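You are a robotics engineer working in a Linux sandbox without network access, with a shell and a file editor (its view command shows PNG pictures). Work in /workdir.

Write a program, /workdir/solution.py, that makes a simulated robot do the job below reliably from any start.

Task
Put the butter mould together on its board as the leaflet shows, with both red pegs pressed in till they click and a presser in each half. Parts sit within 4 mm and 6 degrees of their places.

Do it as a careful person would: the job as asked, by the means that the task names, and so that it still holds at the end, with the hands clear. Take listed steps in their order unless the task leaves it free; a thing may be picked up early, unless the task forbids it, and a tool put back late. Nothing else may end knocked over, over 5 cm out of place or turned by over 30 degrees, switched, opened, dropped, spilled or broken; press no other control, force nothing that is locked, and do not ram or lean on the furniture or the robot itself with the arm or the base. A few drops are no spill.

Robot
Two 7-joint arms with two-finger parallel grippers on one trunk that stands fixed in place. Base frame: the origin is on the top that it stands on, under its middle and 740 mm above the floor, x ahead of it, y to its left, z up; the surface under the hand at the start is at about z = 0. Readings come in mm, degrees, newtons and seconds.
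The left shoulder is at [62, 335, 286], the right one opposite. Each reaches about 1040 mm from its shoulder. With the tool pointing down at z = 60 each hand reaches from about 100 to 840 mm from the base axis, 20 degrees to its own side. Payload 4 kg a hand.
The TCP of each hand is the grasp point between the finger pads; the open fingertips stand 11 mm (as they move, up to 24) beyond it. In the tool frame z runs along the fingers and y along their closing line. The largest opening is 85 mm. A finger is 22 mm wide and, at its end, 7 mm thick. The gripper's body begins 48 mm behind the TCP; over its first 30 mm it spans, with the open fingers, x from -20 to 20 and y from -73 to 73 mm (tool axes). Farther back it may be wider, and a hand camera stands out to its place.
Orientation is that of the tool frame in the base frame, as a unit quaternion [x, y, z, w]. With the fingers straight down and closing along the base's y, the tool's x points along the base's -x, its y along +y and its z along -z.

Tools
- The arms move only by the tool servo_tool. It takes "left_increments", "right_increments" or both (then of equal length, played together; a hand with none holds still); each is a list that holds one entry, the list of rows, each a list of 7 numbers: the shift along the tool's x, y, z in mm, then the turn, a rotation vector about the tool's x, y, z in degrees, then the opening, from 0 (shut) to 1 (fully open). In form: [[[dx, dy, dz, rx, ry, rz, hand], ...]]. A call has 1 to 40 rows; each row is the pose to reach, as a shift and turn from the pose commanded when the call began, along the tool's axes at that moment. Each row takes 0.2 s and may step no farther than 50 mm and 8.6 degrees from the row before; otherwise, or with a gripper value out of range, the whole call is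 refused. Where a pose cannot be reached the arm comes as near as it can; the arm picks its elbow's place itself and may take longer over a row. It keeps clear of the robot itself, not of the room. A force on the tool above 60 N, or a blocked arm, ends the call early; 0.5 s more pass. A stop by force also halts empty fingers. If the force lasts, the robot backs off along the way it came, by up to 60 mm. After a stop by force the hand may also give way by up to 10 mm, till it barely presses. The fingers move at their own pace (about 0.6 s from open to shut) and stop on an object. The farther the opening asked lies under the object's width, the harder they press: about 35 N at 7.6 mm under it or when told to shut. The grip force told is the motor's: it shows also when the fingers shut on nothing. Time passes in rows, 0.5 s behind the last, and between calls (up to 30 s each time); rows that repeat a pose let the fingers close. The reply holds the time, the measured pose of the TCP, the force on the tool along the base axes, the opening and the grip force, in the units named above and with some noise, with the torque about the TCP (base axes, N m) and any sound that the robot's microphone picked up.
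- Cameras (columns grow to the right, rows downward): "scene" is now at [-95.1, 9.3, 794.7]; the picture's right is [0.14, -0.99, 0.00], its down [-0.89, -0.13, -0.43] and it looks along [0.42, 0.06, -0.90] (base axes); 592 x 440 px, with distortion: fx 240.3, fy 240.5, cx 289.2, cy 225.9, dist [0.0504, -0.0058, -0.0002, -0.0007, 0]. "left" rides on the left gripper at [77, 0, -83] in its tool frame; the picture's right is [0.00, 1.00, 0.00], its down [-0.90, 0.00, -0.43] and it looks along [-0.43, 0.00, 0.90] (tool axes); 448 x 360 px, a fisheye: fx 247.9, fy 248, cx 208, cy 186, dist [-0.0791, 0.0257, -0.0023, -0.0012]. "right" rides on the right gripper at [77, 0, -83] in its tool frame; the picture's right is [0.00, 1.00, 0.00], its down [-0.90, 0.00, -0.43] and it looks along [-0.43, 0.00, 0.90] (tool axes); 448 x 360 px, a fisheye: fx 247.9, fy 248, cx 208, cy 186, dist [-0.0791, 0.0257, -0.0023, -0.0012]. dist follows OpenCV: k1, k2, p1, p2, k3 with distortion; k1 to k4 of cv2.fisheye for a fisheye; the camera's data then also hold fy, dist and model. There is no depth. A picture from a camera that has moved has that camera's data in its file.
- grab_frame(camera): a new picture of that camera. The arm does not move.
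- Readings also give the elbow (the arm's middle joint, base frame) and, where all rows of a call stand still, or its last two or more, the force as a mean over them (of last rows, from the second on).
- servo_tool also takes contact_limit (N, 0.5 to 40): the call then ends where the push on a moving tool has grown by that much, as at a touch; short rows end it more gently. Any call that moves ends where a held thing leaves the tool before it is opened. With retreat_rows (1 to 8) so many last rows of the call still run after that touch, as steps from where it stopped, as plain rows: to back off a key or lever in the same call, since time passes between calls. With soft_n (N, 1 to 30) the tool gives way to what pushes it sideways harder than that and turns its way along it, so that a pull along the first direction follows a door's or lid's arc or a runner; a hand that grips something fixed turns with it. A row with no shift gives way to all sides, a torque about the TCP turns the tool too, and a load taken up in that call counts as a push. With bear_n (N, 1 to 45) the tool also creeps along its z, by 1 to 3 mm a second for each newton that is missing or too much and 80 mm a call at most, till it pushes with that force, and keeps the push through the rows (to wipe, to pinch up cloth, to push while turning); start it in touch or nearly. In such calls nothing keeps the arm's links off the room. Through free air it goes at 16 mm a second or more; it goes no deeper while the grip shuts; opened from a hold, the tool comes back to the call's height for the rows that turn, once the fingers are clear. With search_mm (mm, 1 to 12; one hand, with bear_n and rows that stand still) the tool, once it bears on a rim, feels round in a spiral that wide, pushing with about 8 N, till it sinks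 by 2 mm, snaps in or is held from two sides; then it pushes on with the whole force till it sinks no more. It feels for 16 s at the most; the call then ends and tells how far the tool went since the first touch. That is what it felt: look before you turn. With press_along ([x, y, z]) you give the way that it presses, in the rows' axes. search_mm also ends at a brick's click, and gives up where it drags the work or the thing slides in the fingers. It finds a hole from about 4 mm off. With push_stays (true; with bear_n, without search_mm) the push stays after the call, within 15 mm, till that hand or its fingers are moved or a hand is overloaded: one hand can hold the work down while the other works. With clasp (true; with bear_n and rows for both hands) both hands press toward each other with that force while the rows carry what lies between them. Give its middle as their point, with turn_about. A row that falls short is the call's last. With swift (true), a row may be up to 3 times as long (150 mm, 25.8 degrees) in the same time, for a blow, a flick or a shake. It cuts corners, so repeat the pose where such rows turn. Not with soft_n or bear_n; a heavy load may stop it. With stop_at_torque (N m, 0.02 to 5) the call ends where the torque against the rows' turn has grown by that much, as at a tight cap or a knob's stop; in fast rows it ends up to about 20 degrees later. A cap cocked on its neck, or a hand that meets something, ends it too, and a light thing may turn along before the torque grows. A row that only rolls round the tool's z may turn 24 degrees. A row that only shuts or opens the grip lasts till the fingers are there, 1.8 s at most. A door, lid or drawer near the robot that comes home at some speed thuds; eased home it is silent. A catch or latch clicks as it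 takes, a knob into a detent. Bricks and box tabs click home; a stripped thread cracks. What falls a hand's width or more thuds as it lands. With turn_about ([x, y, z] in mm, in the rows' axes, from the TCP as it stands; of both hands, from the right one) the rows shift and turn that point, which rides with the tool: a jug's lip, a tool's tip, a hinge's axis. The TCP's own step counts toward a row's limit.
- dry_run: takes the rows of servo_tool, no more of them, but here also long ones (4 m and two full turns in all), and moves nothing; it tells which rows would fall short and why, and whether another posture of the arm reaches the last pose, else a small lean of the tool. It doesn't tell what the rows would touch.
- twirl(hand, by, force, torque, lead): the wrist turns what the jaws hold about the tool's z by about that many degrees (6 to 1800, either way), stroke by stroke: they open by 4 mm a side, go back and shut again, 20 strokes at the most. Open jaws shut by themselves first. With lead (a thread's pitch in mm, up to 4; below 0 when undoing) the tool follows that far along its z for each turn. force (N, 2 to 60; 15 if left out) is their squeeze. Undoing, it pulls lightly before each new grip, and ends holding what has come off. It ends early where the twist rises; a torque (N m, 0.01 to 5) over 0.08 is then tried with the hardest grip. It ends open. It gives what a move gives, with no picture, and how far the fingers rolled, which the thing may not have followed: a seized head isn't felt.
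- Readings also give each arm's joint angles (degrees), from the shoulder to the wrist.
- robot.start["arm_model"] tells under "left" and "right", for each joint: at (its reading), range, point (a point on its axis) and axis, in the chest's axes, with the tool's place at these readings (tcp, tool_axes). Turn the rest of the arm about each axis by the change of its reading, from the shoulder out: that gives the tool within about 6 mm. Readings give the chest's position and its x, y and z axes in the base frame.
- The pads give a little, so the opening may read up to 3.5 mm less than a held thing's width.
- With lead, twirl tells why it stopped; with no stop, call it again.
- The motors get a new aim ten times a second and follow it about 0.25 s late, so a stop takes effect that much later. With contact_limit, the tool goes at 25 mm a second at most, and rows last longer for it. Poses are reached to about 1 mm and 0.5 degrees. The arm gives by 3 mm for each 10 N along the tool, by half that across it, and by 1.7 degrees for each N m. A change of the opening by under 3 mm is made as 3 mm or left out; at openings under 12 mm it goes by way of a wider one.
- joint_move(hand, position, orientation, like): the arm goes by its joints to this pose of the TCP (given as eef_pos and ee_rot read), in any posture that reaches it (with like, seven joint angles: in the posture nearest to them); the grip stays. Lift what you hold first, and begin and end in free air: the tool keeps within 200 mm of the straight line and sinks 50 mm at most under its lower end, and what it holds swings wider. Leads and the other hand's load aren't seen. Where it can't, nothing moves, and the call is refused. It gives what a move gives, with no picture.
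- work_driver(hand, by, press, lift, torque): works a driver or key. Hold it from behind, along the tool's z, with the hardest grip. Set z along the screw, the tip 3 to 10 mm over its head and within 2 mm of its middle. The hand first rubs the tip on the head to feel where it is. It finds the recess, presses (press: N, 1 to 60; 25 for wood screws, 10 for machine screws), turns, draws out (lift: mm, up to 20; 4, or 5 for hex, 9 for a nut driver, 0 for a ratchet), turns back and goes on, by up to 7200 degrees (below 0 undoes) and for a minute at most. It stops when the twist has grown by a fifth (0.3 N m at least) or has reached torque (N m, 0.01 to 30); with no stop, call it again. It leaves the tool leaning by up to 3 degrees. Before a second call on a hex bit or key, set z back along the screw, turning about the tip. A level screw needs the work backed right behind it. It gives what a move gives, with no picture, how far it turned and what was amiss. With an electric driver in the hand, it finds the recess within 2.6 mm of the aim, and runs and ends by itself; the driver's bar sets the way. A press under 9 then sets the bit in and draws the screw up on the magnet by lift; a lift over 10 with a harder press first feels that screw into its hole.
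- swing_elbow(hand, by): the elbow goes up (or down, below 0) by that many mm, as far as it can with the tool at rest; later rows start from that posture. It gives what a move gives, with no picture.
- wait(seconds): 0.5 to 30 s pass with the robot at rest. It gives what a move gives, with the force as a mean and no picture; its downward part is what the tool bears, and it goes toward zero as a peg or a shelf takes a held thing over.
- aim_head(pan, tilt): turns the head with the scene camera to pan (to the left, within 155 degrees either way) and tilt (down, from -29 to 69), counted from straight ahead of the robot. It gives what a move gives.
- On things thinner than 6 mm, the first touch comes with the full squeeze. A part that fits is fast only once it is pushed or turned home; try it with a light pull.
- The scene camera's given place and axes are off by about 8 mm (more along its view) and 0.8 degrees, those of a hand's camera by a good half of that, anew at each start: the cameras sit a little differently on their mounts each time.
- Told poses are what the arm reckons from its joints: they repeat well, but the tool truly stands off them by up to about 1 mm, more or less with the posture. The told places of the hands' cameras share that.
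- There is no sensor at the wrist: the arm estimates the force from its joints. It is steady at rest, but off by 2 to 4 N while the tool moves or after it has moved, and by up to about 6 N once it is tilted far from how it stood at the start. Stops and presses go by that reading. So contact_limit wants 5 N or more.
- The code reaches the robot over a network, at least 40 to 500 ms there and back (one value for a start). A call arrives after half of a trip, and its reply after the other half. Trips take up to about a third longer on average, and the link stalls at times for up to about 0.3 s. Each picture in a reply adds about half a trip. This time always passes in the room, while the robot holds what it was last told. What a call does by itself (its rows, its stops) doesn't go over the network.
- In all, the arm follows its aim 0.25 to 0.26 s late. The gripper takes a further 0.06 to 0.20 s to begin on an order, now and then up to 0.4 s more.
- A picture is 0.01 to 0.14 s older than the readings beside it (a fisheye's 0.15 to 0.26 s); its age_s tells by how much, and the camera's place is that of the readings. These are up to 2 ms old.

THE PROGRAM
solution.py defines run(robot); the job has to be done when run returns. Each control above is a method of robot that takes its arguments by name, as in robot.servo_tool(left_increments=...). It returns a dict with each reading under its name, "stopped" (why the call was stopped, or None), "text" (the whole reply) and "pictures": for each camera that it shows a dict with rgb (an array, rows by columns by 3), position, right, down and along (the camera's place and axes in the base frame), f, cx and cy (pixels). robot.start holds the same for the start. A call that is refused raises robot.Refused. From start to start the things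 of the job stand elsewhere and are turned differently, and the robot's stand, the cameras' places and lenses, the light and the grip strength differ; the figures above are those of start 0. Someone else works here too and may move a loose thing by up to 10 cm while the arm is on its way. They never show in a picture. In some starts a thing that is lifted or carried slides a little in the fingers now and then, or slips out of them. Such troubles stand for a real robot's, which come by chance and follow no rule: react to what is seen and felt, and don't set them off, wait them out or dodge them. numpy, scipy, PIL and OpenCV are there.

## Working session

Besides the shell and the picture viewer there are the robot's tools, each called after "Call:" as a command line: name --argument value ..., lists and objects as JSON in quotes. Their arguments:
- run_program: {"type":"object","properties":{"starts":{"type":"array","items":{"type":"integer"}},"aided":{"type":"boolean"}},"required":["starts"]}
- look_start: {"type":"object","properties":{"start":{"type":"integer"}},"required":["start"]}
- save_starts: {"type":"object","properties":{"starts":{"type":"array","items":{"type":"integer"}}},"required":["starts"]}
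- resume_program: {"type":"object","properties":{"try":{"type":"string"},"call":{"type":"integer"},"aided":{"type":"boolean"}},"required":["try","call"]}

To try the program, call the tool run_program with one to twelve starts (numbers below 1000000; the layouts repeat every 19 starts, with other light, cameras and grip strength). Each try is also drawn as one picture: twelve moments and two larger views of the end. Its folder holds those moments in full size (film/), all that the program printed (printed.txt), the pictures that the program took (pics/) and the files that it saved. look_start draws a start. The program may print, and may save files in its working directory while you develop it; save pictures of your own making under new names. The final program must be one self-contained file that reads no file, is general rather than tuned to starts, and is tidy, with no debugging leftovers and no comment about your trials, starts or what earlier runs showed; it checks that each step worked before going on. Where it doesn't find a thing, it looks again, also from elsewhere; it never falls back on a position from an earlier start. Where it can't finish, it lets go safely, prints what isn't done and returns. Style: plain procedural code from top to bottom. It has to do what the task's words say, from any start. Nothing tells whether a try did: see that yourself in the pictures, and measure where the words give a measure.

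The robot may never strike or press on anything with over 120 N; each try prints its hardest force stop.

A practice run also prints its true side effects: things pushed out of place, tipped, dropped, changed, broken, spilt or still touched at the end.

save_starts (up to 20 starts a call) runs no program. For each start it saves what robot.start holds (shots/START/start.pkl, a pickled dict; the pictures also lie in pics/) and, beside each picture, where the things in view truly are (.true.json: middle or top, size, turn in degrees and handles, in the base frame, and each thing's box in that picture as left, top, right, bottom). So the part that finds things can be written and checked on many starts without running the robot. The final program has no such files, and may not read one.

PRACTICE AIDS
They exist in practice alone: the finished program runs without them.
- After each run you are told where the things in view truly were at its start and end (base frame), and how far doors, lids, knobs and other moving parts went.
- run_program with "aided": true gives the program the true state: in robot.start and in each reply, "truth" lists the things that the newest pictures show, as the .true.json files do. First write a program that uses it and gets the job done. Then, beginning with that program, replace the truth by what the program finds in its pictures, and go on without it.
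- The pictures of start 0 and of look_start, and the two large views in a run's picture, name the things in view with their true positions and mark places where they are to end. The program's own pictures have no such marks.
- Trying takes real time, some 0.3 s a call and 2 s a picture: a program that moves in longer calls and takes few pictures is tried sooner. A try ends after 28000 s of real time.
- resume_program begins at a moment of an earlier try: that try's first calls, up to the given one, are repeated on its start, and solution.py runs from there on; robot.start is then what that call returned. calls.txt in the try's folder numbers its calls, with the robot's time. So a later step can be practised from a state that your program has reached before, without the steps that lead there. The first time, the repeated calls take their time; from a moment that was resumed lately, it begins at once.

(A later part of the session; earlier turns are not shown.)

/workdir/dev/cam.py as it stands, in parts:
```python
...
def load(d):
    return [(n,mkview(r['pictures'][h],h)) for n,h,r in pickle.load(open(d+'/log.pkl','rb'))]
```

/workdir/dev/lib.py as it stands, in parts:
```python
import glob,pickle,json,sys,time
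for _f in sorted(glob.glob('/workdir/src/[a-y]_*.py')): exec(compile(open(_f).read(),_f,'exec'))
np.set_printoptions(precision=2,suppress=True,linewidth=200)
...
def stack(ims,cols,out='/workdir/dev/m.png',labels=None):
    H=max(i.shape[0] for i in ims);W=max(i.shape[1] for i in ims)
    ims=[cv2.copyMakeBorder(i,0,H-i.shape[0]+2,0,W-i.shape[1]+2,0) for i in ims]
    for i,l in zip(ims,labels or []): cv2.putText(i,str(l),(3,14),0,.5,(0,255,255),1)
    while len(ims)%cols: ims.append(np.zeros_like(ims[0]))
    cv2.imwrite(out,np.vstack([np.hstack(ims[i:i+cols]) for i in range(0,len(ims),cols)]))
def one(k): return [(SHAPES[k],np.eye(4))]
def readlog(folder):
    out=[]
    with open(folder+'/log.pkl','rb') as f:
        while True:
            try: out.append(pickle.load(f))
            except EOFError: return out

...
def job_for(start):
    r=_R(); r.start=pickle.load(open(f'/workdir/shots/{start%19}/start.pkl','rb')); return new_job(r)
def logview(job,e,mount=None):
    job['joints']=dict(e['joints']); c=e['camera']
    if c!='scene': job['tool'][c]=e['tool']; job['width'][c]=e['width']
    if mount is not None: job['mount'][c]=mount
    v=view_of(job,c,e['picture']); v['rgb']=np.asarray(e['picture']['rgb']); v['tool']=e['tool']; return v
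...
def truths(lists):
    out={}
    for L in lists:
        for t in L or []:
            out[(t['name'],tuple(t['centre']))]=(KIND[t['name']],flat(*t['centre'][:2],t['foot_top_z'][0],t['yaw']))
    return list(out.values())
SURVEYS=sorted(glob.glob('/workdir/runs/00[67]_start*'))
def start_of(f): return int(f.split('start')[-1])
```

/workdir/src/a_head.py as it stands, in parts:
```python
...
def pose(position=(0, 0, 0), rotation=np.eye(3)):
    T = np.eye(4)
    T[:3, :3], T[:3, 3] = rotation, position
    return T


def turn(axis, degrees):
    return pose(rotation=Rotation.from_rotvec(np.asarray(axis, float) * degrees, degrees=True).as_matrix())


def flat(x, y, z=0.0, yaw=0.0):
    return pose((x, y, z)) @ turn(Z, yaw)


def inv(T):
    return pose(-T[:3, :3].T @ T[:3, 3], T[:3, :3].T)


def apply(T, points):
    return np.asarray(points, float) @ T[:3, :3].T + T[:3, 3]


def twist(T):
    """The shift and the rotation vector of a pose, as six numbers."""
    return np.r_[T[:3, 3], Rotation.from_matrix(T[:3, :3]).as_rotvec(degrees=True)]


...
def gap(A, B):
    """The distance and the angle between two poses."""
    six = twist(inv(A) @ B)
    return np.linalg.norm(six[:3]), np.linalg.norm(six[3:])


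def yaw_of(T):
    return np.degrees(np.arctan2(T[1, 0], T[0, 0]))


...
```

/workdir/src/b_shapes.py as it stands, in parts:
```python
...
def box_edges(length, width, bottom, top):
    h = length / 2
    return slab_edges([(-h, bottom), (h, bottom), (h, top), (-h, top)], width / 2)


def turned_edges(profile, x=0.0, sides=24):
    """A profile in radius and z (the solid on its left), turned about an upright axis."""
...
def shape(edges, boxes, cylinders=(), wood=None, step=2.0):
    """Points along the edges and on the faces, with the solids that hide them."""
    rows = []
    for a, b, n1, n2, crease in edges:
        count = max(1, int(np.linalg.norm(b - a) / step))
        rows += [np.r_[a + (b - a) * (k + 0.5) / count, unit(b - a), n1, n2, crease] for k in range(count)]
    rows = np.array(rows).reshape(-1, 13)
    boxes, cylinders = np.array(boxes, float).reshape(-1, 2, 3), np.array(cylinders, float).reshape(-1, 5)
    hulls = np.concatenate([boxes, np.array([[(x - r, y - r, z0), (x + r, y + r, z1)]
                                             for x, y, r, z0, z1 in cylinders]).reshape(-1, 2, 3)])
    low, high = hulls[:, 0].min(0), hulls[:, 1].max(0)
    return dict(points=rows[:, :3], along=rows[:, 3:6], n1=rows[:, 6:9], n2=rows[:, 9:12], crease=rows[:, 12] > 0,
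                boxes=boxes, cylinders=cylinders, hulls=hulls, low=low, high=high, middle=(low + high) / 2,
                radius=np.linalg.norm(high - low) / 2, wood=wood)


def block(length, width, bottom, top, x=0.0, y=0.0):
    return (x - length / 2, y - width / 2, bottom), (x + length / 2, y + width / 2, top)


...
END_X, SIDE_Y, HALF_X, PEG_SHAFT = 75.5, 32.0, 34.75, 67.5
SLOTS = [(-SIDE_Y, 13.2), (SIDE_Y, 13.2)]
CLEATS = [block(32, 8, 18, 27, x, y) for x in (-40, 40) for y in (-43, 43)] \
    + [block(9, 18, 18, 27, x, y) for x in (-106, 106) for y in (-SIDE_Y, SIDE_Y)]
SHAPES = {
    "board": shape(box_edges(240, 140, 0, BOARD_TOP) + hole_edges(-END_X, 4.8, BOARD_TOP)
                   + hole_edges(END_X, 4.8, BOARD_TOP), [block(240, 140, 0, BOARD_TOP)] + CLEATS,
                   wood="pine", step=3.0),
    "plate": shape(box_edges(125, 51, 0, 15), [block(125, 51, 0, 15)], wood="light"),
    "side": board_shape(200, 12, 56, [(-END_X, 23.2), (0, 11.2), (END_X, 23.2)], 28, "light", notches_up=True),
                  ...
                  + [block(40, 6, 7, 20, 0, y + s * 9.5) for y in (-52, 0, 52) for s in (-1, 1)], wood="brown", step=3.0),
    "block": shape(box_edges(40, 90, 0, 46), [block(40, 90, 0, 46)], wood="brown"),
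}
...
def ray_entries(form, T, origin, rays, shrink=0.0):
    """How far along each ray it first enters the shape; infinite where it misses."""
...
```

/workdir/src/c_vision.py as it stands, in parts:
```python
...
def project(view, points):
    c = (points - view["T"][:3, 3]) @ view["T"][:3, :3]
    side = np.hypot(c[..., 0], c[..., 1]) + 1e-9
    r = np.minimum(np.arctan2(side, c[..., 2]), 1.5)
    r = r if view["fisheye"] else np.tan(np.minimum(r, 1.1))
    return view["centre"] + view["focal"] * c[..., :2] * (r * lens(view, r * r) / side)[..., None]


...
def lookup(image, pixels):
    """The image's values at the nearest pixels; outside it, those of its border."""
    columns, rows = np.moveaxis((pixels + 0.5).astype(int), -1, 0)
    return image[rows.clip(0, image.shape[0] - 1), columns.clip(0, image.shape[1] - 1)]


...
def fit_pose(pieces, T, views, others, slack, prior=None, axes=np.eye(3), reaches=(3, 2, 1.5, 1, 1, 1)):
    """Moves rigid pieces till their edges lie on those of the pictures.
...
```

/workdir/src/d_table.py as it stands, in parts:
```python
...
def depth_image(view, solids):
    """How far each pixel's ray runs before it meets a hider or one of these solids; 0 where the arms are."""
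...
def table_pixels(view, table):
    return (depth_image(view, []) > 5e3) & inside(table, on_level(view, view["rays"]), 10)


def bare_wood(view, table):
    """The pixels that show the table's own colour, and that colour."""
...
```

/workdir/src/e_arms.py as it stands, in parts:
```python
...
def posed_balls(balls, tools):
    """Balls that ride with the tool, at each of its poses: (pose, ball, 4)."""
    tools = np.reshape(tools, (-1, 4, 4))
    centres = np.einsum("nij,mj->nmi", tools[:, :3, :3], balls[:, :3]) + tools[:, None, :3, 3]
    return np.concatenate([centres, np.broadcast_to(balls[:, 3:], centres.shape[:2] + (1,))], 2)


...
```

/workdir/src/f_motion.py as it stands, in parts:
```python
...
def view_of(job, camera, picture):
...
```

```bash
cd /workdir && cat > dev/t6.py <<'E'
exec(open('/workdir/dev/lib.py').read())
M=pickle.load(open('dev/mounts.pkl','rb'))
SH=dict(SHAPES); SH['crock']=SH['jar']=shape([],[],[(0,0,45,20,95)])
SH['leaflet']=shape([],[((-200,0,10),(200,2,285))])
D={}
for f in SURVEYS:
    s=start_of(f); job=job_for(s); L=readlog(f); TR=truths([e['truth'] for e in L]); table=M[s,'table']
    TR=[(k,T@pose((0,-95,3))@turn(X,-27) if k=='leaflet' else T) for k,T in TR]
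    for e in L:
        c=e['camera']; v=logview(job,e,M.get((s,c),np.zeros(6)))
        bare,col=bare_wood(v,table); D.setdefault('ref',[]).append((s,c,col))
        rays=v['rays'].reshape(-1,3)
        d=np.array([ray_entries(SH[k],T,v['T'][:3,3],rays) for k,T in TR]); lab=np.where(np.isfinite(d.min(0)),d.argmin(0),-1).reshape(v['free'].shape)
        ok=depth_image(v,[])>5e3
        for i,(k,T) in list(enumerate(TR))+[(-1,('table',None))]:
            m=(lab==i)&ok
            if i<0: m&=table_pixels(v,table)
            m=cv2.erode(m.astype(np.uint8),np.ones((3,3) if i>=0 else (9,9)))>0
            if c=='scene' and k not in('leaflet','crock','jar','table'): k='s_'+k
            x=(v['tint']-col)[m]
            if len(x): D.setdefault(k,[]).append(x[np.random.randint(len(x),size=min(len(x),150 if i>=0 else 600))])
for s,c,col in D.pop('ref')[:30]: print(s,c,col,end=';')
print()
D={k:np.vstack(x) for k,x in D.items()}
for k,x in sorted(D.items()): print(k,len(x),np.median(x,0),np.percentile(x,10,axis=0),np.percentile(x,90,axis=0))
pickle.dump(D,open('dev/colours.pkl','wb'))
ks=['table','board','plate','side','presser','end','divider','rack','block','peg','crock','jar','leaflet']
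ims=[]
for k in ks:
    im=np.zeros((200,400,3),np.uint8)
    for kk,colr in (('table',(90,90,90)),(k,(0,255,0))):
        x=D[kk][np.random.randint(len(D[kk]),size=2500)]
        for a,b,o in ((x[:,1]*130+50,100-x[:,2]*160,0),((x[:,1]+x[:,2])*100+60,60-x[:,0]*80,200)):
            im[b.astype(int).clip(0,199),a.astype(int).clip(0,199)+o]=colr
    ims.append(im)
stack(ims,4,labels=ks)
E
python3 dev/t6.py
```

```text
0 scene [4.83 0.09 0.13];0 left [4.96 0.12 0.16];0 left [4.97 0.13 0.16];0 left [5.02 0.12 0.15];0 left [5.05 0.12 0.15];0 right [4.85 0.17 0.18];0 right [4.85 0.17 0.19];0 right [4.74 0.18 0.19];0 right [4.63 0.18 0.19];0 scene [4.81 0.09 0.13];1 scene [4.78 0.14 0.17];1 left [5.   0.17 0.19];1 left [5.03 0.16 0.18];1 left [5.1  0.14 0.16];1 left [5.11 0.14 0.16];1 right [4.87 0.15 0.18];1 right [4.81 0.15 0.18];1 right [4.87 0.16 0.19];1 right [4.81 0.16 0.19];1 scene [4.76 0.14 0.17];5 scene [5.01 0.1  0.14];5 left [5.1  0.11 0.16];5 left [4.98 0.11 0.16];5 left [5.13 0.11 0.16];5 left [4.98 0.11 0.17];5 right [5.   0.17 0.2 ];5 right [4.92 0.18 0.21];5 right [4.68 0.2  0.22];5 right [4.79 0.19 0.22];5 scene [4.99 0.1  0.15];
block 6984 [-0.35  0.18  0.16] [-0.85  0.14  0.11] [-0.07  0.24  0.24]
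board 10129 [-0.11  0.13  0.16] [-0.49  0.08  0.11] [0.1  0.19 0.21]
crock 9650 [-0.78  0.37  0.22] [-1.14  0.25  0.06] [-0.38  0.45  0.45]
divider 7210 [-0.85  0.34  0.26] [-1.65  0.14 -0.01] [0.02 0.54 0.58]
end 13041 [-0.55  0.22  0.09] [-1.54  0.06 -0.1 ] [-0.05  0.39  0.35]
jar 7966 [ 0.24 -0.1  -0.09] [-0.3  -0.12 -0.13] [ 0.46 -0.07 -0.01]
leaflet 13349 [ 0.3  -0.12 -0.15] [-0.7  -0.15 -0.17] [0.55 0.16 0.12]
peg 8752 [-0.29  0.63 -0.02] [-0.9   0.43 -0.12] [0.04 0.86 0.16]
plate 9762 [0.2  0.01 0.07] [-0.16 -0.03  0.02] [0.42 0.08 0.15]
presser 12022 [0.11 0.05 0.13] [-0.33 -0.    0.08] [0.36 0.11 0.18]
rack 8527 [-0.92  0.21  0.18] [-1.52  0.16  0.11] [-0.45  0.28  0.25]
s_block 3064 [-0.51  0.2   0.16] [-0.87  0.09  0.04] [-0.23  0.35  0.23]
s_board 3300 [-0.09  0.13  0.15] [-0.32  0.08  0.11] [0.07 0.17 0.19]
s_divider 2336 [-0.83  0.26  0.17] [-1.37  0.17  0.04] [-0.35  0.42  0.44]
s_end 5831 [-0.49  0.14  0.03] [-1.4   0.03 -0.06] [0.   0.35 0.3 ]
s_peg 782 [-0.31  0.19  0.01] [-0.63  0.01 -0.14] [0.06 0.63 0.1 ]
s_plate 3300 [0.15 0.02 0.08] [-0.29 -0.03  0.02] [0.3  0.07 0.14]
s_presser 5426 [-0.18  0.07  0.12] [-0.55  0.02  0.04] [0.19 0.13 0.19]
s_rack 3300 [-0.88  0.21  0.18] [-1.45  0.09  0.08] [-0.35  0.31  0.3 ]
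s_side 6568 [-0.38  0.11  0.14] [-1.25  0.02  0.04] [0.11 0.23 0.24]
side 16982 [-0.09  0.08  0.13] [-0.73 -0.02  0.04] [0.4  0.16 0.21]
table 66000 [ 0.02 -0.01 -0.  ] [-0.27 -0.04 -0.03] [0.19 0.03 0.02]
```

View /workdir/dev/m.png

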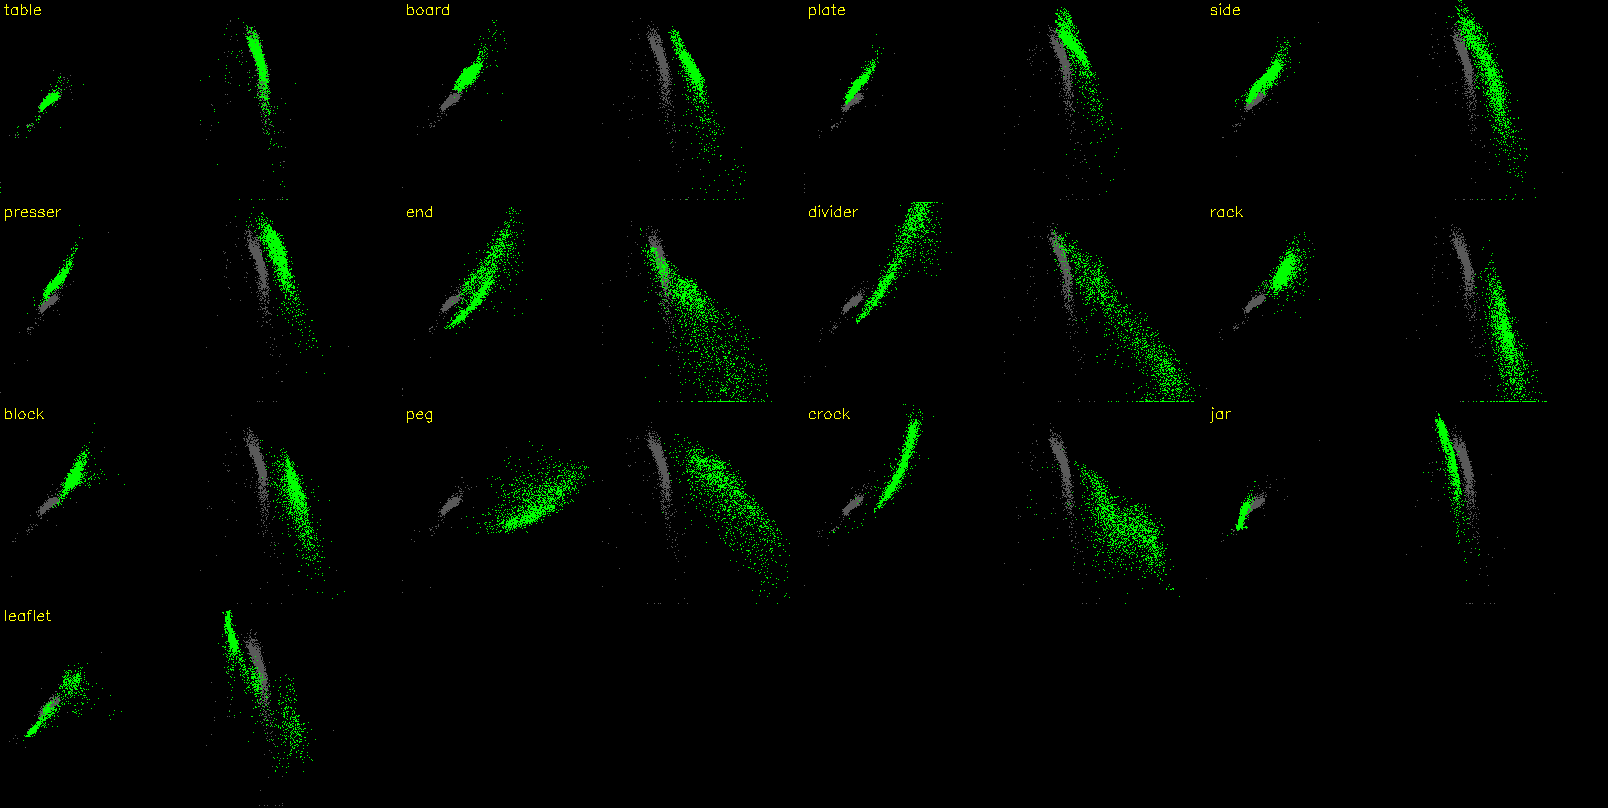

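```bash
cd /workdir && cat > dev/t7.py <<'E'
exec(open('/workdir/dev/lib.py').read())
D=pickle.load(open('dev/colours.pkl','rb'))
def em(x,K,it=40):
    o=np.argsort(x[:,0]); r=np.zeros((len(x),K))
    for k,ix in enumerate(np.array_split(o,K)): r[ix,k]=1
    for _ in range(it):
        P=[];out=[]
        for k in range(K):
            w=r[:,k]; m=w@x/w.sum(); C=((x-m).T*w)@(x-m)/w.sum()+np.diag([.05,.008,.008])**2
            d=np.einsum('ni,ij,nj->n',x-m,np.linalg.inv(C),x-m); P.append(w.mean()*np.exp(-d/2)/np.sqrt(np.linalg.det(C)*(2*np.pi)**3)); out.append((w.mean(),m,C))
        P=np.array(P).T; r=P/(P.sum(1,keepdims=True)+.05)
    return out
G=dict(table=(['table'],1),pine=(['board','s_board'],1),light=(['plate','side','presser','s_plate'],2),dark=(['end','divider'],3),brown=(['rack','block'],1),red=(['peg'],1),clay=(['crock'],1),cream=(['jar'],1),white=(['leaflet'],1))
for n,(ks,K) in G.items():
    x=np.vstack([D[k] for k in ks])
    if n=='table': x=x[(x[:,1]>-.07)&(x[:,2]<.07)]
    if n=='white': x=x[(x[:,2]<-.09)&(x[:,0]>-.3)]
    for w,m,C in em(x,K):
        Lc=np.linalg.cholesky(C)
        print(n,round(w,2),m,np.round(Lc[np.tril_indices(3)],3).tolist())
E
python3 dev/t7.py
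```

```text
table 0.98 [ 0.   -0.01 -0.  ] [0.182, -0.018, 0.02, -0.013, 0.007, 0.012]
pine 0.93 [-0.1   0.13  0.15] [0.189, -0.033, 0.023, -0.022, 0.011, 0.024]
light 0.19 [-0.55  0.13  0.18] [0.286, -0.029, 0.03, -0.037, 0.028, 0.04]
light 0.8 [0.14 0.03 0.1 ] [0.224, -0.041, 0.028, -0.035, 0.027, 0.022]
dark 0.23 [-1.45  0.45  0.43] [0.278, -0.031, 0.073, 0.017, 0.103, 0.09]
dark 0.25 [-0.86  0.26  0.22] [0.379, -0.047, 0.094, -0.074, 0.092, 0.049]
dark 0.48 [-0.27  0.17  0.02] [0.268, -0.068, 0.056, -0.06, 0.06, 0.03]
brown 0.95 [-0.68  0.2   0.18] [0.426, -0.036, 0.028, -0.028, 0.025, 0.038]
red 0.95 [-0.34  0.64 -0.01] [0.346, -0.112, 0.112, -0.082, 0.016, 0.056]
clay 0.96 [-0.77  0.36  0.24] [0.284, -0.052, 0.053, -0.091, 0.099, 0.05]
cream 0.98 [ 0.15 -0.1  -0.08] [0.304, -0.015, 0.016, -0.041, 0.01, 0.021]
white 0.99 [ 0.36 -0.13 -0.15] [0.163, -0.015, 0.017, -0.01, 0.008, 0.013]
```

```bash
cd /workdir && python3 - <<'E'
s=open('src/b_shapes.py').read()
s=s.replace('''    return dict(points=rows[:, :3],''','''    tries = np.random.default_rng(0).uniform(low, high, (600, 3))
    within = [((tries > a + 1) & (tries < b - 1)).all(1) for a, b in boxes] \\
        + [(np.hypot(*(tries[:, :2] - (x, y)).T) < r - 1) & (tries[:, 2] > z0 + 1) & (tries[:, 2] < z1 - 1)
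           for x, y, r, z0, z1 in cylinders]
    return dict(body=tries[np.any(within, axis=0)][:40], points=rows[:, :3],''')
s=s.replace('''    "block": shape(''','''    "crock": shape(turned_edges(CROCK), [], [(0, 0, 50, 0, 95), (0, 0, 59, 25, 75), (0, 0, 14, 90, 119)], wood="glaze"),
    "leaflet": shape(box_edges(420, 3, 0, 297), [block(420, 3, 0, 297)], wood="paper", step=6.0),
    "block": shape(''')
s=s.replace("SHAPES = {","CROCK = [(0, 0), (42, 0), (57, 30), (58, 65), (47, 95), (0, 105)]\nSHAPES = {")
open('src/b_shapes.py','w').write(s)
E
cat > src/dd_find.py <<'E'


# ---------------------------------------------------------------- finding things
# A colour is a tint (brightness, red over green, green over blue, as logarithms less the table's)
# with the lower triangle of the matrix that spreads it.

COLOURS = {
    "table": [((0.0, 0.0, 0.0), (0.28, -0.022, 0.021, -0.016, 0.008, 0.014))],
    "pine": [((-0.1, 0.13, 0.15), (0.22, -0.036, 0.026, -0.024, 0.013, 0.026))],
    "light": [((0.14, 0.03, 0.1), (0.24, -0.042, 0.028, -0.036, 0.027, 0.022)),
              ((-0.55, 0.13, 0.18), (0.3, -0.03, 0.03, -0.037, 0.028, 0.04))],
    "dark": [((-0.27, 0.17, 0.02), (0.27, -0.068, 0.056, -0.06, 0.06, 0.03)),
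             ((-0.86, 0.26, 0.22), (0.38, -0.047, 0.094, -0.074, 0.092, 0.049)),
             ((-1.45, 0.45, 0.43), (0.28, -0.031, 0.073, 0.017, 0.103, 0.09))],
    "brown": [((-0.68, 0.2, 0.18), (0.43, -0.036, 0.03, -0.028, 0.025, 0.038))],
    "red": [((-0.34, 0.62, -0.01), (0.35, -0.112, 0.13, -0.082, 0.016, 0.06))],
    "glaze": [((-0.77, 0.36, 0.24), (0.28, -0.052, 0.053, -0.091, 0.099, 0.05)),
              ((0.15, -0.1, -0.08), (0.3, -0.015, 0.02, -0.041, 0.01, 0.021))],
    "paper": [((0.36, -0.13, -0.15), (0.22, -0.018, 0.028, -0.012, 0.012, 0.02))],
}


def add_clues(view, table_colour):
    """Gives a view how likely each pixel is to show each colour, and the direction of its edges."""
    tint, densities = view["tint"] - np.float32(table_colour), {}
    for name, parts in COLOURS.items():
        densities[name] = 0
        for mean, triangle in parts:
            spread = np.zeros((3, 3), np.float32)
            spread[np.tril_indices(3)] = triangle
            square = (((tint - np.float32(mean)) @ np.linalg.inv(spread).T) ** 2).sum(2)
            densities[name] += (1 + square / 10) ** -6.5 / (16 * spread.diagonal().prod() * len(parts))
    rivals = densities["table"] + 0.1 * sum(densities.values()) + 0.3
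    view["likely"] = {name: density / (density + rivals) for name, density in densities.items()}
    smooth = cv2.GaussianBlur(view["signal"], (0, 0), 0.8)
    gx, gy = [cv2.Sobel(smooth, -1, *order) / (8 * smooth[..., :1] + 200) for order in ((1, 0), (0, 1))]
    xx, yy, xy = (gx * gx).sum(2), (gy * gy).sum(2), (gx * gy).sum(2)
    view["edges"] = cv2.GaussianBlur(np.dstack([yy - xx, -2 * xy]) / (xx + yy + 0.03 ** 2)[..., None], (0, 0), 1.5)
    return view


def posed(poses, points, origin=1.0):
    return np.einsum("nij,mj->nmi", poses[:, :3, :3], points) + origin * poses[:, None, :3, 3]


def sighted(view, depth, points):
    """The pixels of these points, and how much the view tells about each: nothing where it is hidden."""
    pixels, reach = project(view, points), np.linalg.norm(points - view["T"][:3, 3], axis=-1)
    return pixels, (lookup(depth, pixels) > reach - 4) * np.minimum(450 / reach, 1.5) ** 2


def colour_score(wood, points, views, depths):
    """For each row of points, how well the views show the colour there (0 to 1)."""
    total, amount = 0.0, 0.06 * points.shape[1]
    for view, depth in zip(views, depths):
        pixels, weight = sighted(view, depth, points)
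        total, amount = total + (weight * lookup(view["likely"][wood], pixels)).sum(1), amount + weight.sum(1)
    return total / amount


def edge_score(form, poses, views, depths):
    """For each pose, how well the views show edges along the shape's (about 0 to 1)."""
    keep = np.flatnonzero(form["crease"] | (np.arange(len(form["crease"])) % 3 == 0))
    keep = np.random.default_rng(0).permutation(keep)[:90]
    points, along = posed(poses, form["points"][keep]), posed(poses, form["along"][keep], 0)
    total, amount = 0.0, 4.0
    for view, depth in zip(views, depths):
        to_eye = np.einsum("nji,nj->ni", poses[:, :3, :3], view["T"][:3, 3] - poses[:, :3, 3])[:, None] - form["points"][keep]
        a, b = (to_eye * form["n1"][keep]).sum(2) > 0, (to_eye * form["n2"][keep]).sum(2) > 0
        pixels, weight = sighted(view, depth, points)
        u, v = np.moveaxis(project(view, points + along) - pixels, 2, 0)
        weight = weight * np.where(a != b, 1.0, 0.4 * (a & form["crease"][keep]))
        field = lookup(view["edges"], pixels)
        fit = (field[..., 0] * (u * u - v * v) + field[..., 1] * 2 * u * v) / (u * u + v * v + 0.01)
        total, amount = total + (weight * fit).sum(1), amount + weight.sum(1)
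    return total / amount


def best_poses(form, poses, views, depths, count):
    """The few poses, well apart, at which the shape's colour and edges suit the views best."""
    for body, kept in ((8, 4000), (40, 1000)):
        score = np.concatenate([colour_score(form["wood"], posed(some, form["body"][:body]), views, depths)
                                for some in np.array_split(poses, len(poses) // 4000 + 1)])
        order = np.argsort(-score)[:kept]
        poses, score = poses[order], score[order]
    score, best = score + 1.5 * edge_score(form, poses, views, depths), []
    middles = posed(poses, form["middle"][None])[:, 0]
    while len(best) < count and score.max() > 0.3:
        best.append(poses[score.argmax()])
        turned = np.abs(poses[:, :3, 0] @ best[-1][:3, 0]) < 0.95
        apart = np.linalg.norm(middles - middles[score.argmax()], axis=1) > 0.2 * form["radius"] + 4
        score = np.where(apart | (turned & (len(form["boxes"]) > 0)), score, -1)
    return best


def search_level(form, rest, span, cells, views, depths, count):
    """The likeliest poses of a shape that rests so over one of the cells, turned by up to span degrees."""
    heights = np.percentile(apply(rest, form["body"])[:, 2], (20, 50, 80))
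    score = colour_score(form["wood"], cells[:, None] + heights[:, None] * Z, views, depths)
    cells = cells[np.argsort(-score)[:min((score > 0.2).sum(), 1500)]]
    turns = np.array([turn(Z, yaw) @ rest for yaw in np.arange(0, span, max(400 / form["radius"], 3))])
    poses = np.tile(turns, (len(cells), 1, 1))
    poses[:, :3, 3] += np.repeat(cells, len(turns), axis=0)
    return best_poses(form, poses, views, depths, count) if len(cells) else []


def cells_in(box, step):
    T, low, high = box
    x, y = np.meshgrid(np.arange(low[0], high[0], step), np.arange(low[1], high[1], step))
    return apply(T, np.column_stack([x.ravel(), y.ravel(), 0 * x.ravel()]))
E
sed -i "s#\[a-y\]_\*.py#[a-y]*_*.py#" dev/lib.py && mv src/dd_find.py src/d_zfind.py && cat > dev/t8.py <<'E'
exec(open('/workdir/dev/lib.py').read())
M=pickle.load(open('dev/mounts.pkl','rb'))
LEVEL=np.array([20,20,.01,.01,.01,20.])
for f in SURVEYS[int(sys.argv[1]):int(sys.argv[2])]:
    s=start_of(f); job=job_for(s); L=readlog(f); TR=truths([e['truth'] for e in L]); table=M[s,'table']
    t=time.time()
    V=[logview(job,e,M.get((s,e['camera']),np.zeros(6))) for e in L if e['camera']!='scene']
    for v in V: add_clues(v,bare_wood(v,table)[1])
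    dep=[depth_image(v,[]) for v in V]; cells=cells_in(table,5.0); print('start',s,'prep',round(time.time()-t,1))
    for k,z,span in (('board',0,180),('peg',6,1),('block',0,180),('end',0,180),('side',8,180),('divider',8,180),('plate',0,180),('presser',0,180),('rack',0,180),('crock',0,1)):
        t=time.time(); form=SHAPES[k]; out=[]
        B=search_level(form,flat(0,0,z),span,cells,V,dep,5); t1=time.time()-t
        for T in B:
            A,q,am=fit_pose(one(k),T,V,[],LEVEL,reaches=(4,2,1.2,1))
            c=colour_score(form['wood'],posed(A[None],form['body']),V,dep)[0]
            d=min([np.linalg.norm(A[:2,3]-T2[:2,3]) for k2,T2 in TR if k2==k or (k,k2)==('crock','jar')] or [999])
            out.append(f"{'*' if d<4 else ' '}{d:3.0f}:q{q*100:2.0f} c{c*100:2.0f}")
        print(f'  {k:8s}{t1:4.1f}{time.time()-t:4.1f}','|'.join(out))
E
python3 dev/t8.py 0 3
```

```text
start 0 prep 1.3
  board    1.0 1.3 *  0:q90 c83|  33:q58 c78|  12:q46 c83|  11:q47 c78|  25:q40 c78
  peg      0.1 0.2 *  1:q73 c60|*  2:q68 c56|  11:q39 c42
  block    0.6 0.9 *  2:q75 c71| 218:q52 c69| 200:q53 c71| 189:q50 c71|*  3:q49 c69
  end      0.7 0.9 *  1:q89 c77|*  0:q92 c71|  32:q58 c67| 516:q45 c69|  18:q68 c69
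  side     0.9 1.2 *  2:q86 c81|*  2:q87 c82|  23:q60 c72|  37:q63 c73|  71:q55 c76
  divider  0.7 0.9 *  2:q87 c83| 615:q62 c78| 527:q55 c79|  18:q74 c76|  15:q70 c77
  plate    0.8 1.0 *  1:q91 c80|  22:q68 c68|  22:q71 c67| 417:q55 c73| 395:q60 c64
  presser  0.7 0.9 *  1:q87 c87|   4:q62 c87|*  3:q82 c82|*  3:q65 c81| 361:q58 c81
  rack     0.9 1.2   24:q52 c46| 384:q60 c51| 448:q52 c54| 434:q51 c53| 398:q53 c53
  crock    0.3 0.5    8:q49 c72|  12:q43 c79|  13:q56 c74|  12:q47 c82|   7:q40 c80
start 1 prep 1.4
  board    1.1 1.5 *  1:q89 c78|  27:q66 c73|  14:q41 c77|  22:q37 c74|  28:q36 c70
  peg      0.2 0.4 *  1:q76 c65|*  1:q77 c64|  11:q50 c43|  17:q52 c18
  block    0.8 1.0 *  2:q80 c66|   6:q44 c66|  18:q56 c57| 176:q51 c58| 248:q49 c58
  end      0.7 0.9 *  0:q90 c72|*  1:q92 c71|*  0:q90 c72| 403:q54 c66|*  2:q55 c67
  side     0.9 1.4 *  1:q89 c82|*  0:q88 c79|  36:q65 c73|  23:q64 c70|  22:q65 c68
  divider  0.6 0.8  397:q69 c71|*  1:q85 c74| 557:q67 c73| 568:q59 c72| 576:q63 c70
  plate    0.6 0.8 *  0:q92 c63| 204:q43 c64| 614:q60 c63| 277:q42 c67| 251:q47 c69
  presser  0.5 0.8 *  1:q88 c84|*  2:q68 c85|*  1:q87 c87|*  1:q72 c87|*  1:q68 c85
  rack     0.7 1.0   12:q69 c52|  22:q57 c52|  14:q54 c52|  28:q50 c52|  12:q52 c51
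  crock    0.3 0.4    7:q52 c76|  29:q42 c73|  26:q40 c67|  25:q37 c74|  22:q43 c65
start 5 prep 1.0
  board    0.7 1.0 *  1:q84 c85|  27:q59 c79|  13:q39 c82|  27:q38 c75|  33:q37 c76
  peg      0.1 0.1 *  1:q76 c69|*  2:q81 c65
  block    0.5 0.7 *  1:q83 c55| 127:q63 c60| 377:q49 c56| 390:q62 c58| 159:q65 c49
  end      0.5 0.8 *  2:q92 c78|*  2:q92 c75|  16:q69 c68|  29:q65 c66|*  2:q51 c69
  side     0.7 1.0 *  0:q90 c79|*  1:q91 c76|  35:q63 c68| 303:q46 c61|  25:q67 c69
  divider  0.5 0.7 *  1:q89 c76| 553:q70 c81| 633:q62 c75|  15:q74 c68|  18:q75 c66
  plate    0.5 0.7 *  1:q90 c84| 509:q67 c68|  18:q72 c70| 518:q59 c69|  21:q68 c63
  presser  0.5 0.6 *  1:q94 c80|*  1:q75 c84|*  1:q87 c85| 336:q70 c82| 339:q70 c80
  rack     0.7 0.9   15:q57 c48|  16:q57 c50|*  1:q84 c44|   9:q61 c46|  29:q48 c46
  crock    0.2 0.3   10:q56 c75|  10:q67 c74|  17:q39 c78|  27:q43 c67|  19:q46 c74
```

```bash
cd /workdir && cat >> src/d_zfind.py <<'E'


def find_table(view):
    """The table top as a box: the rectangle round the robot that holds the most wood and the least else."""
    tint = view["tint"] - bare_wood(view, (np.eye(4), (-50, -300), (400, 300)))[1]
    votes = np.where((tint[..., 1:] > -0.07).all(2), 1, np.where(tint[..., 0] > 0, -0.25, -1)) * view["free"]
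    steps, best = np.arange(-1200.0, 1201, 10), (-np.inf, None)
    grid = np.dstack([*np.meshgrid(steps, steps, indexing="ij"), np.zeros((241, 241))])
    for yaw in range(-45, 45):
        tally, spans = lookup(votes, project(view, apply(turn(Z, yaw), grid))), [(110, 150), (90, 150)]
        for axis in (1, 0, 1, 0):
            sums = np.cumsum(tally.take(range(*spans[1 - axis]), 1 - axis).sum(1 - axis))
            spans[axis] = (sums[:120].argmin() + 1, 121 + sums[120:].argmax())
        total = tally[slice(*spans[0]), slice(*spans[1])].sum()
        if total > best[0]:
            low, high = np.array(spans).T * 10.0 - 1205
            best = (total, (turn(Z, yaw), low, high))
    return best[1]
E
cat > dev/t9.py <<'E'
exec(open('/workdir/dev/lib.py').read())
ims=[]
LEAN=pose((0,-67,3))@turn(X,-27)
for s in range(19):
    job=job_for(s); st=job['robot'].start; t=time.time()
    V=[view_of(job,c,p) for c,p in st['pictures'].items()]; sc=[v for v in V if v['camera']=='scene'][0]
    table=find_table(sc); t1=time.time()-t
    for v in V: add_clues(v,bare_wood(v,table)[1])
    dep=[depth_image(v,[]) for v in V]
    TR=truths([json.load(open(f))['things'] for f in glob.glob(f'shots/{s}/pics/*.true.json')])
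    lf=[T for k,T in TR if k=='leaflet'][0]@pose((0,-95,3))@turn(X,-27)
    form=SHAPES['leaflet']; B=search_level(form,LEAN,360,cells_in(table,10.),V,dep,5); out=[]
    for T in B:
        A,q,am=fit_pose(one('leaflet'),T,V,[],np.array([40,40,5,1,1,20.]),reaches=(6,4,3,2))
        c=colour_score(form['wood'],posed(A[None],form['body']),V,dep)[0]
        g=gap(A,lf); out.append(f"{g[0]:3.0f},{g[1]:3.0f} q{q*100:2.0f} c{c*100:2.0f}")
    print(s,round(t1,1),round(time.time()-t,1),round(yaw_of(table[0])),table[1],table[2],'|'.join(out))
    im=st['pictures']['scene']['rgb'][:,:,::-1].copy(); im[~sc['free']]//=2
    T,lo,hi=table; c=np.array([(lo[0],lo[1],0),(hi[0],lo[1],0),(hi[0],hi[1],0),(lo[0],hi[1],0),(lo[0],lo[1],0)])
    cv2.polylines(im,[project(sc,apply(T,np.vstack([np.linspace(a,b,20) for a,b in zip(c,c[1:])]))).astype(np.int32)],0,(0,0,255),1)
    for p in project(sc,apply(B[0],form['points'])): cv2.circle(im,tuple(p.astype(int).tolist()),1,(0,255,0))
    ims.append(cv2.resize(im,None,fx=.7,fy=.7,interpolation=cv2.INTER_AREA))
stack(ims,5,labels=range(19))
E
python3 dev/t9.py
```

```text
0 0.5 1.8 0 [ -85. -625.] [755. 685.]  29,  2 q44 c62|132,144 q41 c68| 97,  1 q50 c68|194,134 q37 c77|163,157 q38 c61
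1 0.4 1.5 44 [-365. -545.] [885. 295.] 179,161 q48 c76|679,  5 q55 c84|752,  1 q20 c79|733,  5 q37 c79|721, 84 q33 c82
2 0.4 1.5 1 [ -135. -1155.] [685. 615.]  65,  2 q53 c66|237,124 q35 c61|121,  8 q49 c76|160,151 q39 c78|223,128 q44 c76
3 0.4 1.6 1 [-135. -675.] [695. 575.] 115,  2 q54 c72| 76,  3 q53 c67|109,179 q47 c70|239,118 q47 c60|218,135 q45 c73
4 0.4 1.7 1 [-155. -665.] [685. 555.] 669, 46 q52 c64|214, 98 q39 c74|168,170 q27 c82|183,180 q36 c82|118,  2 q49 c69
5 0.4 1.8 0 [ -75. -835.] [795. 435.] 174,133 q49 c68|232, 85 q48 c73|114,  1 q50 c65|218,176 q49 c74|220,137 q43 c76
6 0.4 1.7 0 [-135. -625.] [705. 675.]  64,  2 q36 c75|281, 83 q46 c64|203,105 q49 c60|256,121 q34 c76|186,148 q37 c71
7 0.4 1.7 1 [-135. -765.] [735. 565.] 160,150 q44 c73| 22,  3 q61 c63|128,142 q36 c64|231,167 q38 c72|103,  8 q38 c68
8 0.4 1.7 0 [ -65. -725.] [785. 515.] 297, 96 q36 c84| 43,  9 q42 c76|203,108 q49 c67|196,103 q40 c72|305,112 q43 c68
9 0.4 1.7 0 [ -85. -525.] [765. 715.]  95,  4 q42 c71|165,170 q39 c75| 77,175 q36 c71|155,137 q40 c62|195,130 q33 c64
10 0.4 1.9 -1 [-125. -515.] [715. 775.] 221,177 q55 c74|111,  3 q67 c64|230,128 q43 c80| 92,180 q37 c77|135,150 q40 c60
11 0.5 1.8 -8 [-145. -465.] [795. 715.] 181,125 q43 c65|377,171 q49 c73|201,178 q49 c78|182,150 q37 c68|111,  2 q53 c66
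12 0.4 1.8 0 [  -85. -1195.] [745. 535.] 227,104 q50 c66|123,  3 q53 c64|227,124 q45 c79|295,155 q51 c75|110, 23 q36 c65
13 0.4 1.7 -1 [-185. -835.] [665. 505.] 250,172 q45 c67| 87,  2 q31 c66|228, 90 q39 c70|213,124 q26 c78|186,100 q35 c71
14 0.4 1.8 1 [-175. -725.] [675. 505.] 212, 70 q35 c66| 34, 11 q42 c72| 82, 13 q41 c73|273,163 q30 c80|248, 94 q42 c64
15 0.4 1.7 0 [-135. -465.] [725. 795.] 548, 91 q31 c81| 18,  2 q65 c77|253,125 q42 c71|579,108 q14 c69|565, 57 q25 c77
16 0.4 1.8 0 [ -95. -615.] [745. 665.] 126, 37 q45 c74|104,  1 q47 c75| 60, 17 q45 c71|130,157 q41 c69|210,143 q45 c66
17 0.4 1.7 0 [-135. -585.] [705. 685.]  76,  2 q46 c74|207,142 q46 c67| 36,  2 q44 c59|200,118 q52 c67|187,130 q42 c63
18 0.4 1.8 0 [ -175. -1195.] [655. 635.] 205,113 q31 c73| 67,  3 q43 c70|196,177 q32 c76|215,134 q38 c72|222,103 q42 c64
```

View /workdir/dev/m.png

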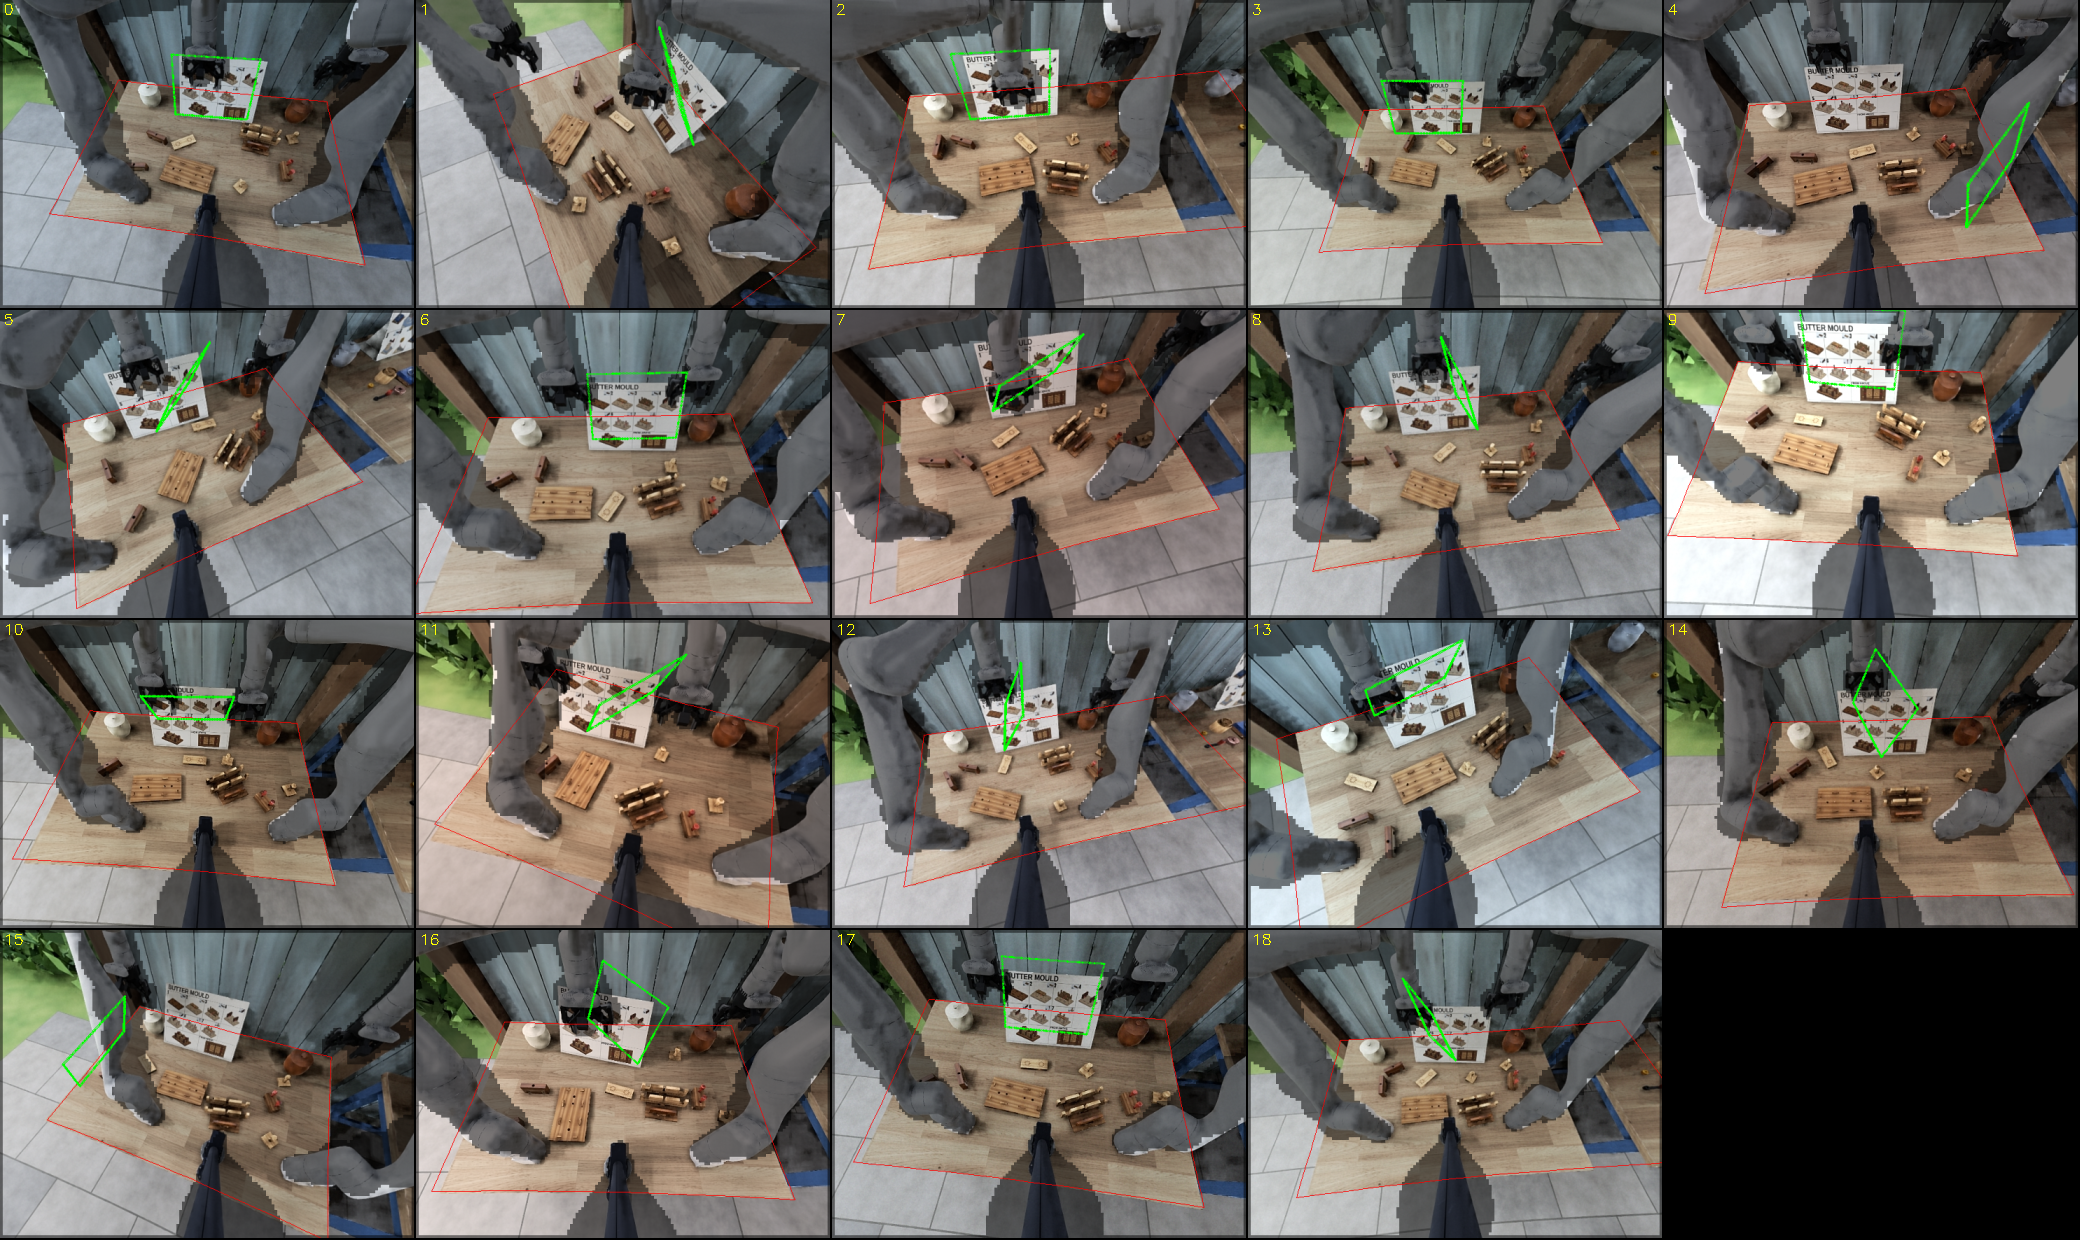

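```bash
cd /workdir && python3 - <<'E'
s=open('src/d_zfind.py').read()
s=s[:s.index("def find_table")]+'''def find_table(view):
    """The table top as a box whose x points to the wall: the place that holds the most wood, with the least round it."""
    tint = view["tint"] - bare_wood(view, (np.eye(4), (-50, -300), (400, 300)))[1]
    votes = np.float32(np.where((tint[..., 1:] > -0.06).all(2), 1, -1) * view["free"])
    grid, places = cells_in((np.eye(4), (-1400, -1400), (1400, 1400)), 10.0).reshape(280, 280, 3), []
    near = (grid[..., 0] > 0) & (np.abs(grid[..., :2]) < TABLE / 2).all(2)
    for yaw in range(-80, 81):
        tally = lookup(votes, project(view, apply(turn(Z, yaw), grid)))
        inner, outer = [cv2.boxFilter(tally, -1, (int(x), int(y)), normalize=False) for x, y in (TABLE / 10, TABLE / 10 + 12)]
        score = (2 * inner - outer)[near]
        places.append((score.max(), yaw, grid[near][score.argmax()]))
    _, yaw, middle = max(places, key=lambda place: place[0])
    return turn(Z, yaw) @ pose(middle), -TABLE / 2, TABLE / 2


def find_leaflet(views, table):
    """The pose of the leaflet's leaning face: paper just inside its rim, and none just outside."""
    depths = [depth_image(view, []) for view in views]
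    poses = np.array([pose(cell) @ turn(Z, yaw_of(table[0]) - 90 + yaw) @ turn(X, -27) for yaw in range(-30, 31, 3)
                      for cell in cells_in((table[0], (0, -450), (330, 450)), 12.0) + 3 * Z])
    rim = np.array([(x, 0, z) for x in np.linspace(-1, 1, 7) for z in np.linspace(-1, 1, 5) if max(abs(x), abs(z)) == 1])
    inner, outer = [colour_score("paper", posed(poses, rim * (210 + out, 0, 148 + out) + 148 * Z), views, depths)
                    for out in (-12, 12)]
    return poses[(inner - outer).argmax()], (inner - outer).max()
'''
open('src/d_zfind.py','w').write(s)
s=open('src/b_shapes.py').read()
s=s.replace("SLOTS = [","TABLE = np.array([850.0, 1250.0])\nSLOTS = [")
s=s.replace('''    "leaflet": shape(box_edges(420, 3, 0, 297), [block(420, 3, 0, 297)], wood="paper", step=6.0),\n''','')
open('src/b_shapes.py','w').write(s)
s=open('dev/t9.py').read()
a=s.index("    form=SHAPES['leaflet']"); b=s.index("    im=st[")
s=s[:a]+'''    form=shape(box_edges(420, 3, 0, 297), [block(420, 3, 0, 297)], wood="paper", step=6.0)
    A,q=find_leaflet(V,table); B=[A]
    print(s,round(t1,1),round(time.time()-t,1),round(yaw_of(table[0])),table[0][:2,3],twist(inv(lf)@A),round(q,2),[apply(inv(table[0]),T[:3,3])[:2].round() for k,T in TR if k in('crock','jar')][:1])
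'''+s[b:]
open('dev/t9.py','w').write(s)
E
python3 dev/t9.py
```

```text
0 0.9 3.2 0 [340.   0.] [ 4.38  1.7   0.87  0.    0.45 -0.89] 0.63 [array([ 280., -420.])]
1 0.8 3.2 -37 [236.22  97.46] [ 1.04  1.04  0.53 -0.    0.91 -1.78] 0.75 []
2 0.9 3.3 0 [ 280. -130.] [-1.82 -8.   -4.08  0.   -0.91  1.78] 0.56 [array([ 290., -290.])]
3 0.9 3.3 1 [271.01 -55.28] [  8.6  -10.73  -5.47   0.    -0.91   1.78] 0.63 [array([ 292., -420.])]
4 1.0 3.4 1 [271.18 -65.28] [12.08 -0.9  -0.46  0.    0.    0.  ] 0.49 [array([ 292., -410.])]
5 0.9 3.1 0 [ 360. -200.] [-5.34 -0.1  -0.05  0.    0.91 -1.78] 0.6 [array([ 260., -420.])]
6 0.8 3.1 0 [290.   0.] [-0.81 -3.72 -1.9   0.    0.    0.  ] 0.76 [array([ 280., -420.])]
7 0.8 2.8 0 [ 300. -140.] [-4.61 -1.98 -1.01  0.    0.45 -0.89] 0.68 [array([ 270., -430.])]
8 0.7 2.8 0 [ 360. -100.] [10.67 -0.74 -0.38  0.   -0.45  0.89] 0.69 [array([ 260., -420.])]
9 0.7 2.6 1 [338.55  85.92] [-3.26 -6.2  -3.16  0.    0.    0.  ] 0.83 [array([289., 429.])]
10 0.7 2.4 0 [300. -20.] [ 1.   -3.56 -1.82  0.    0.    0.  ] 0.84 [array([ 270., -300.])]
11 0.6 2.4 -6 [399.36  68.63] [6.01 5.54 2.82 0.   0.   0.  ] 0.59 [array([172., 472.])]
12 0.6 2.4 0 [ 330. -100.] [-11.04  -4.88  -2.49   0.     0.45  -0.89] 0.71 [array([ 290., -420.])]
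13 0.7 2.6 -1 [ 236.3  -214.16] [ 6.99 -5.98 -3.05 -0.    0.45 -0.89] 0.73 [array([ 291., -401.])]
14 0.9 3.3 1 [251.71 -95.62] [10.48 -1.79 -0.91 -0.   -0.45  0.89] 0.53 [array([ 261., -429.])]
15 1.0 3.4 3 [290.13   5.19] [ -9.37 -10.25  -5.22   0.     0.45  -0.89] 0.59 [array([309., 549.])]
16 1.0 3.4 0 [330.  10.] [ 0.6  -3.6  -1.83  0.    0.    0.  ] 0.54 [array([ 290., -430.])]
17 0.9 3.2 -1 [289.61 -25.06] [-6.35 -5.69 -2.9   0.    0.91 -1.78] 0.82 [array([272., 500.])]
18 1.0 3.2 1 [230.31 -15.98] [ 1.96 -5.12 -2.61  0.   -0.45  0.89] 0.77 [array([ 283., -409.])]
```

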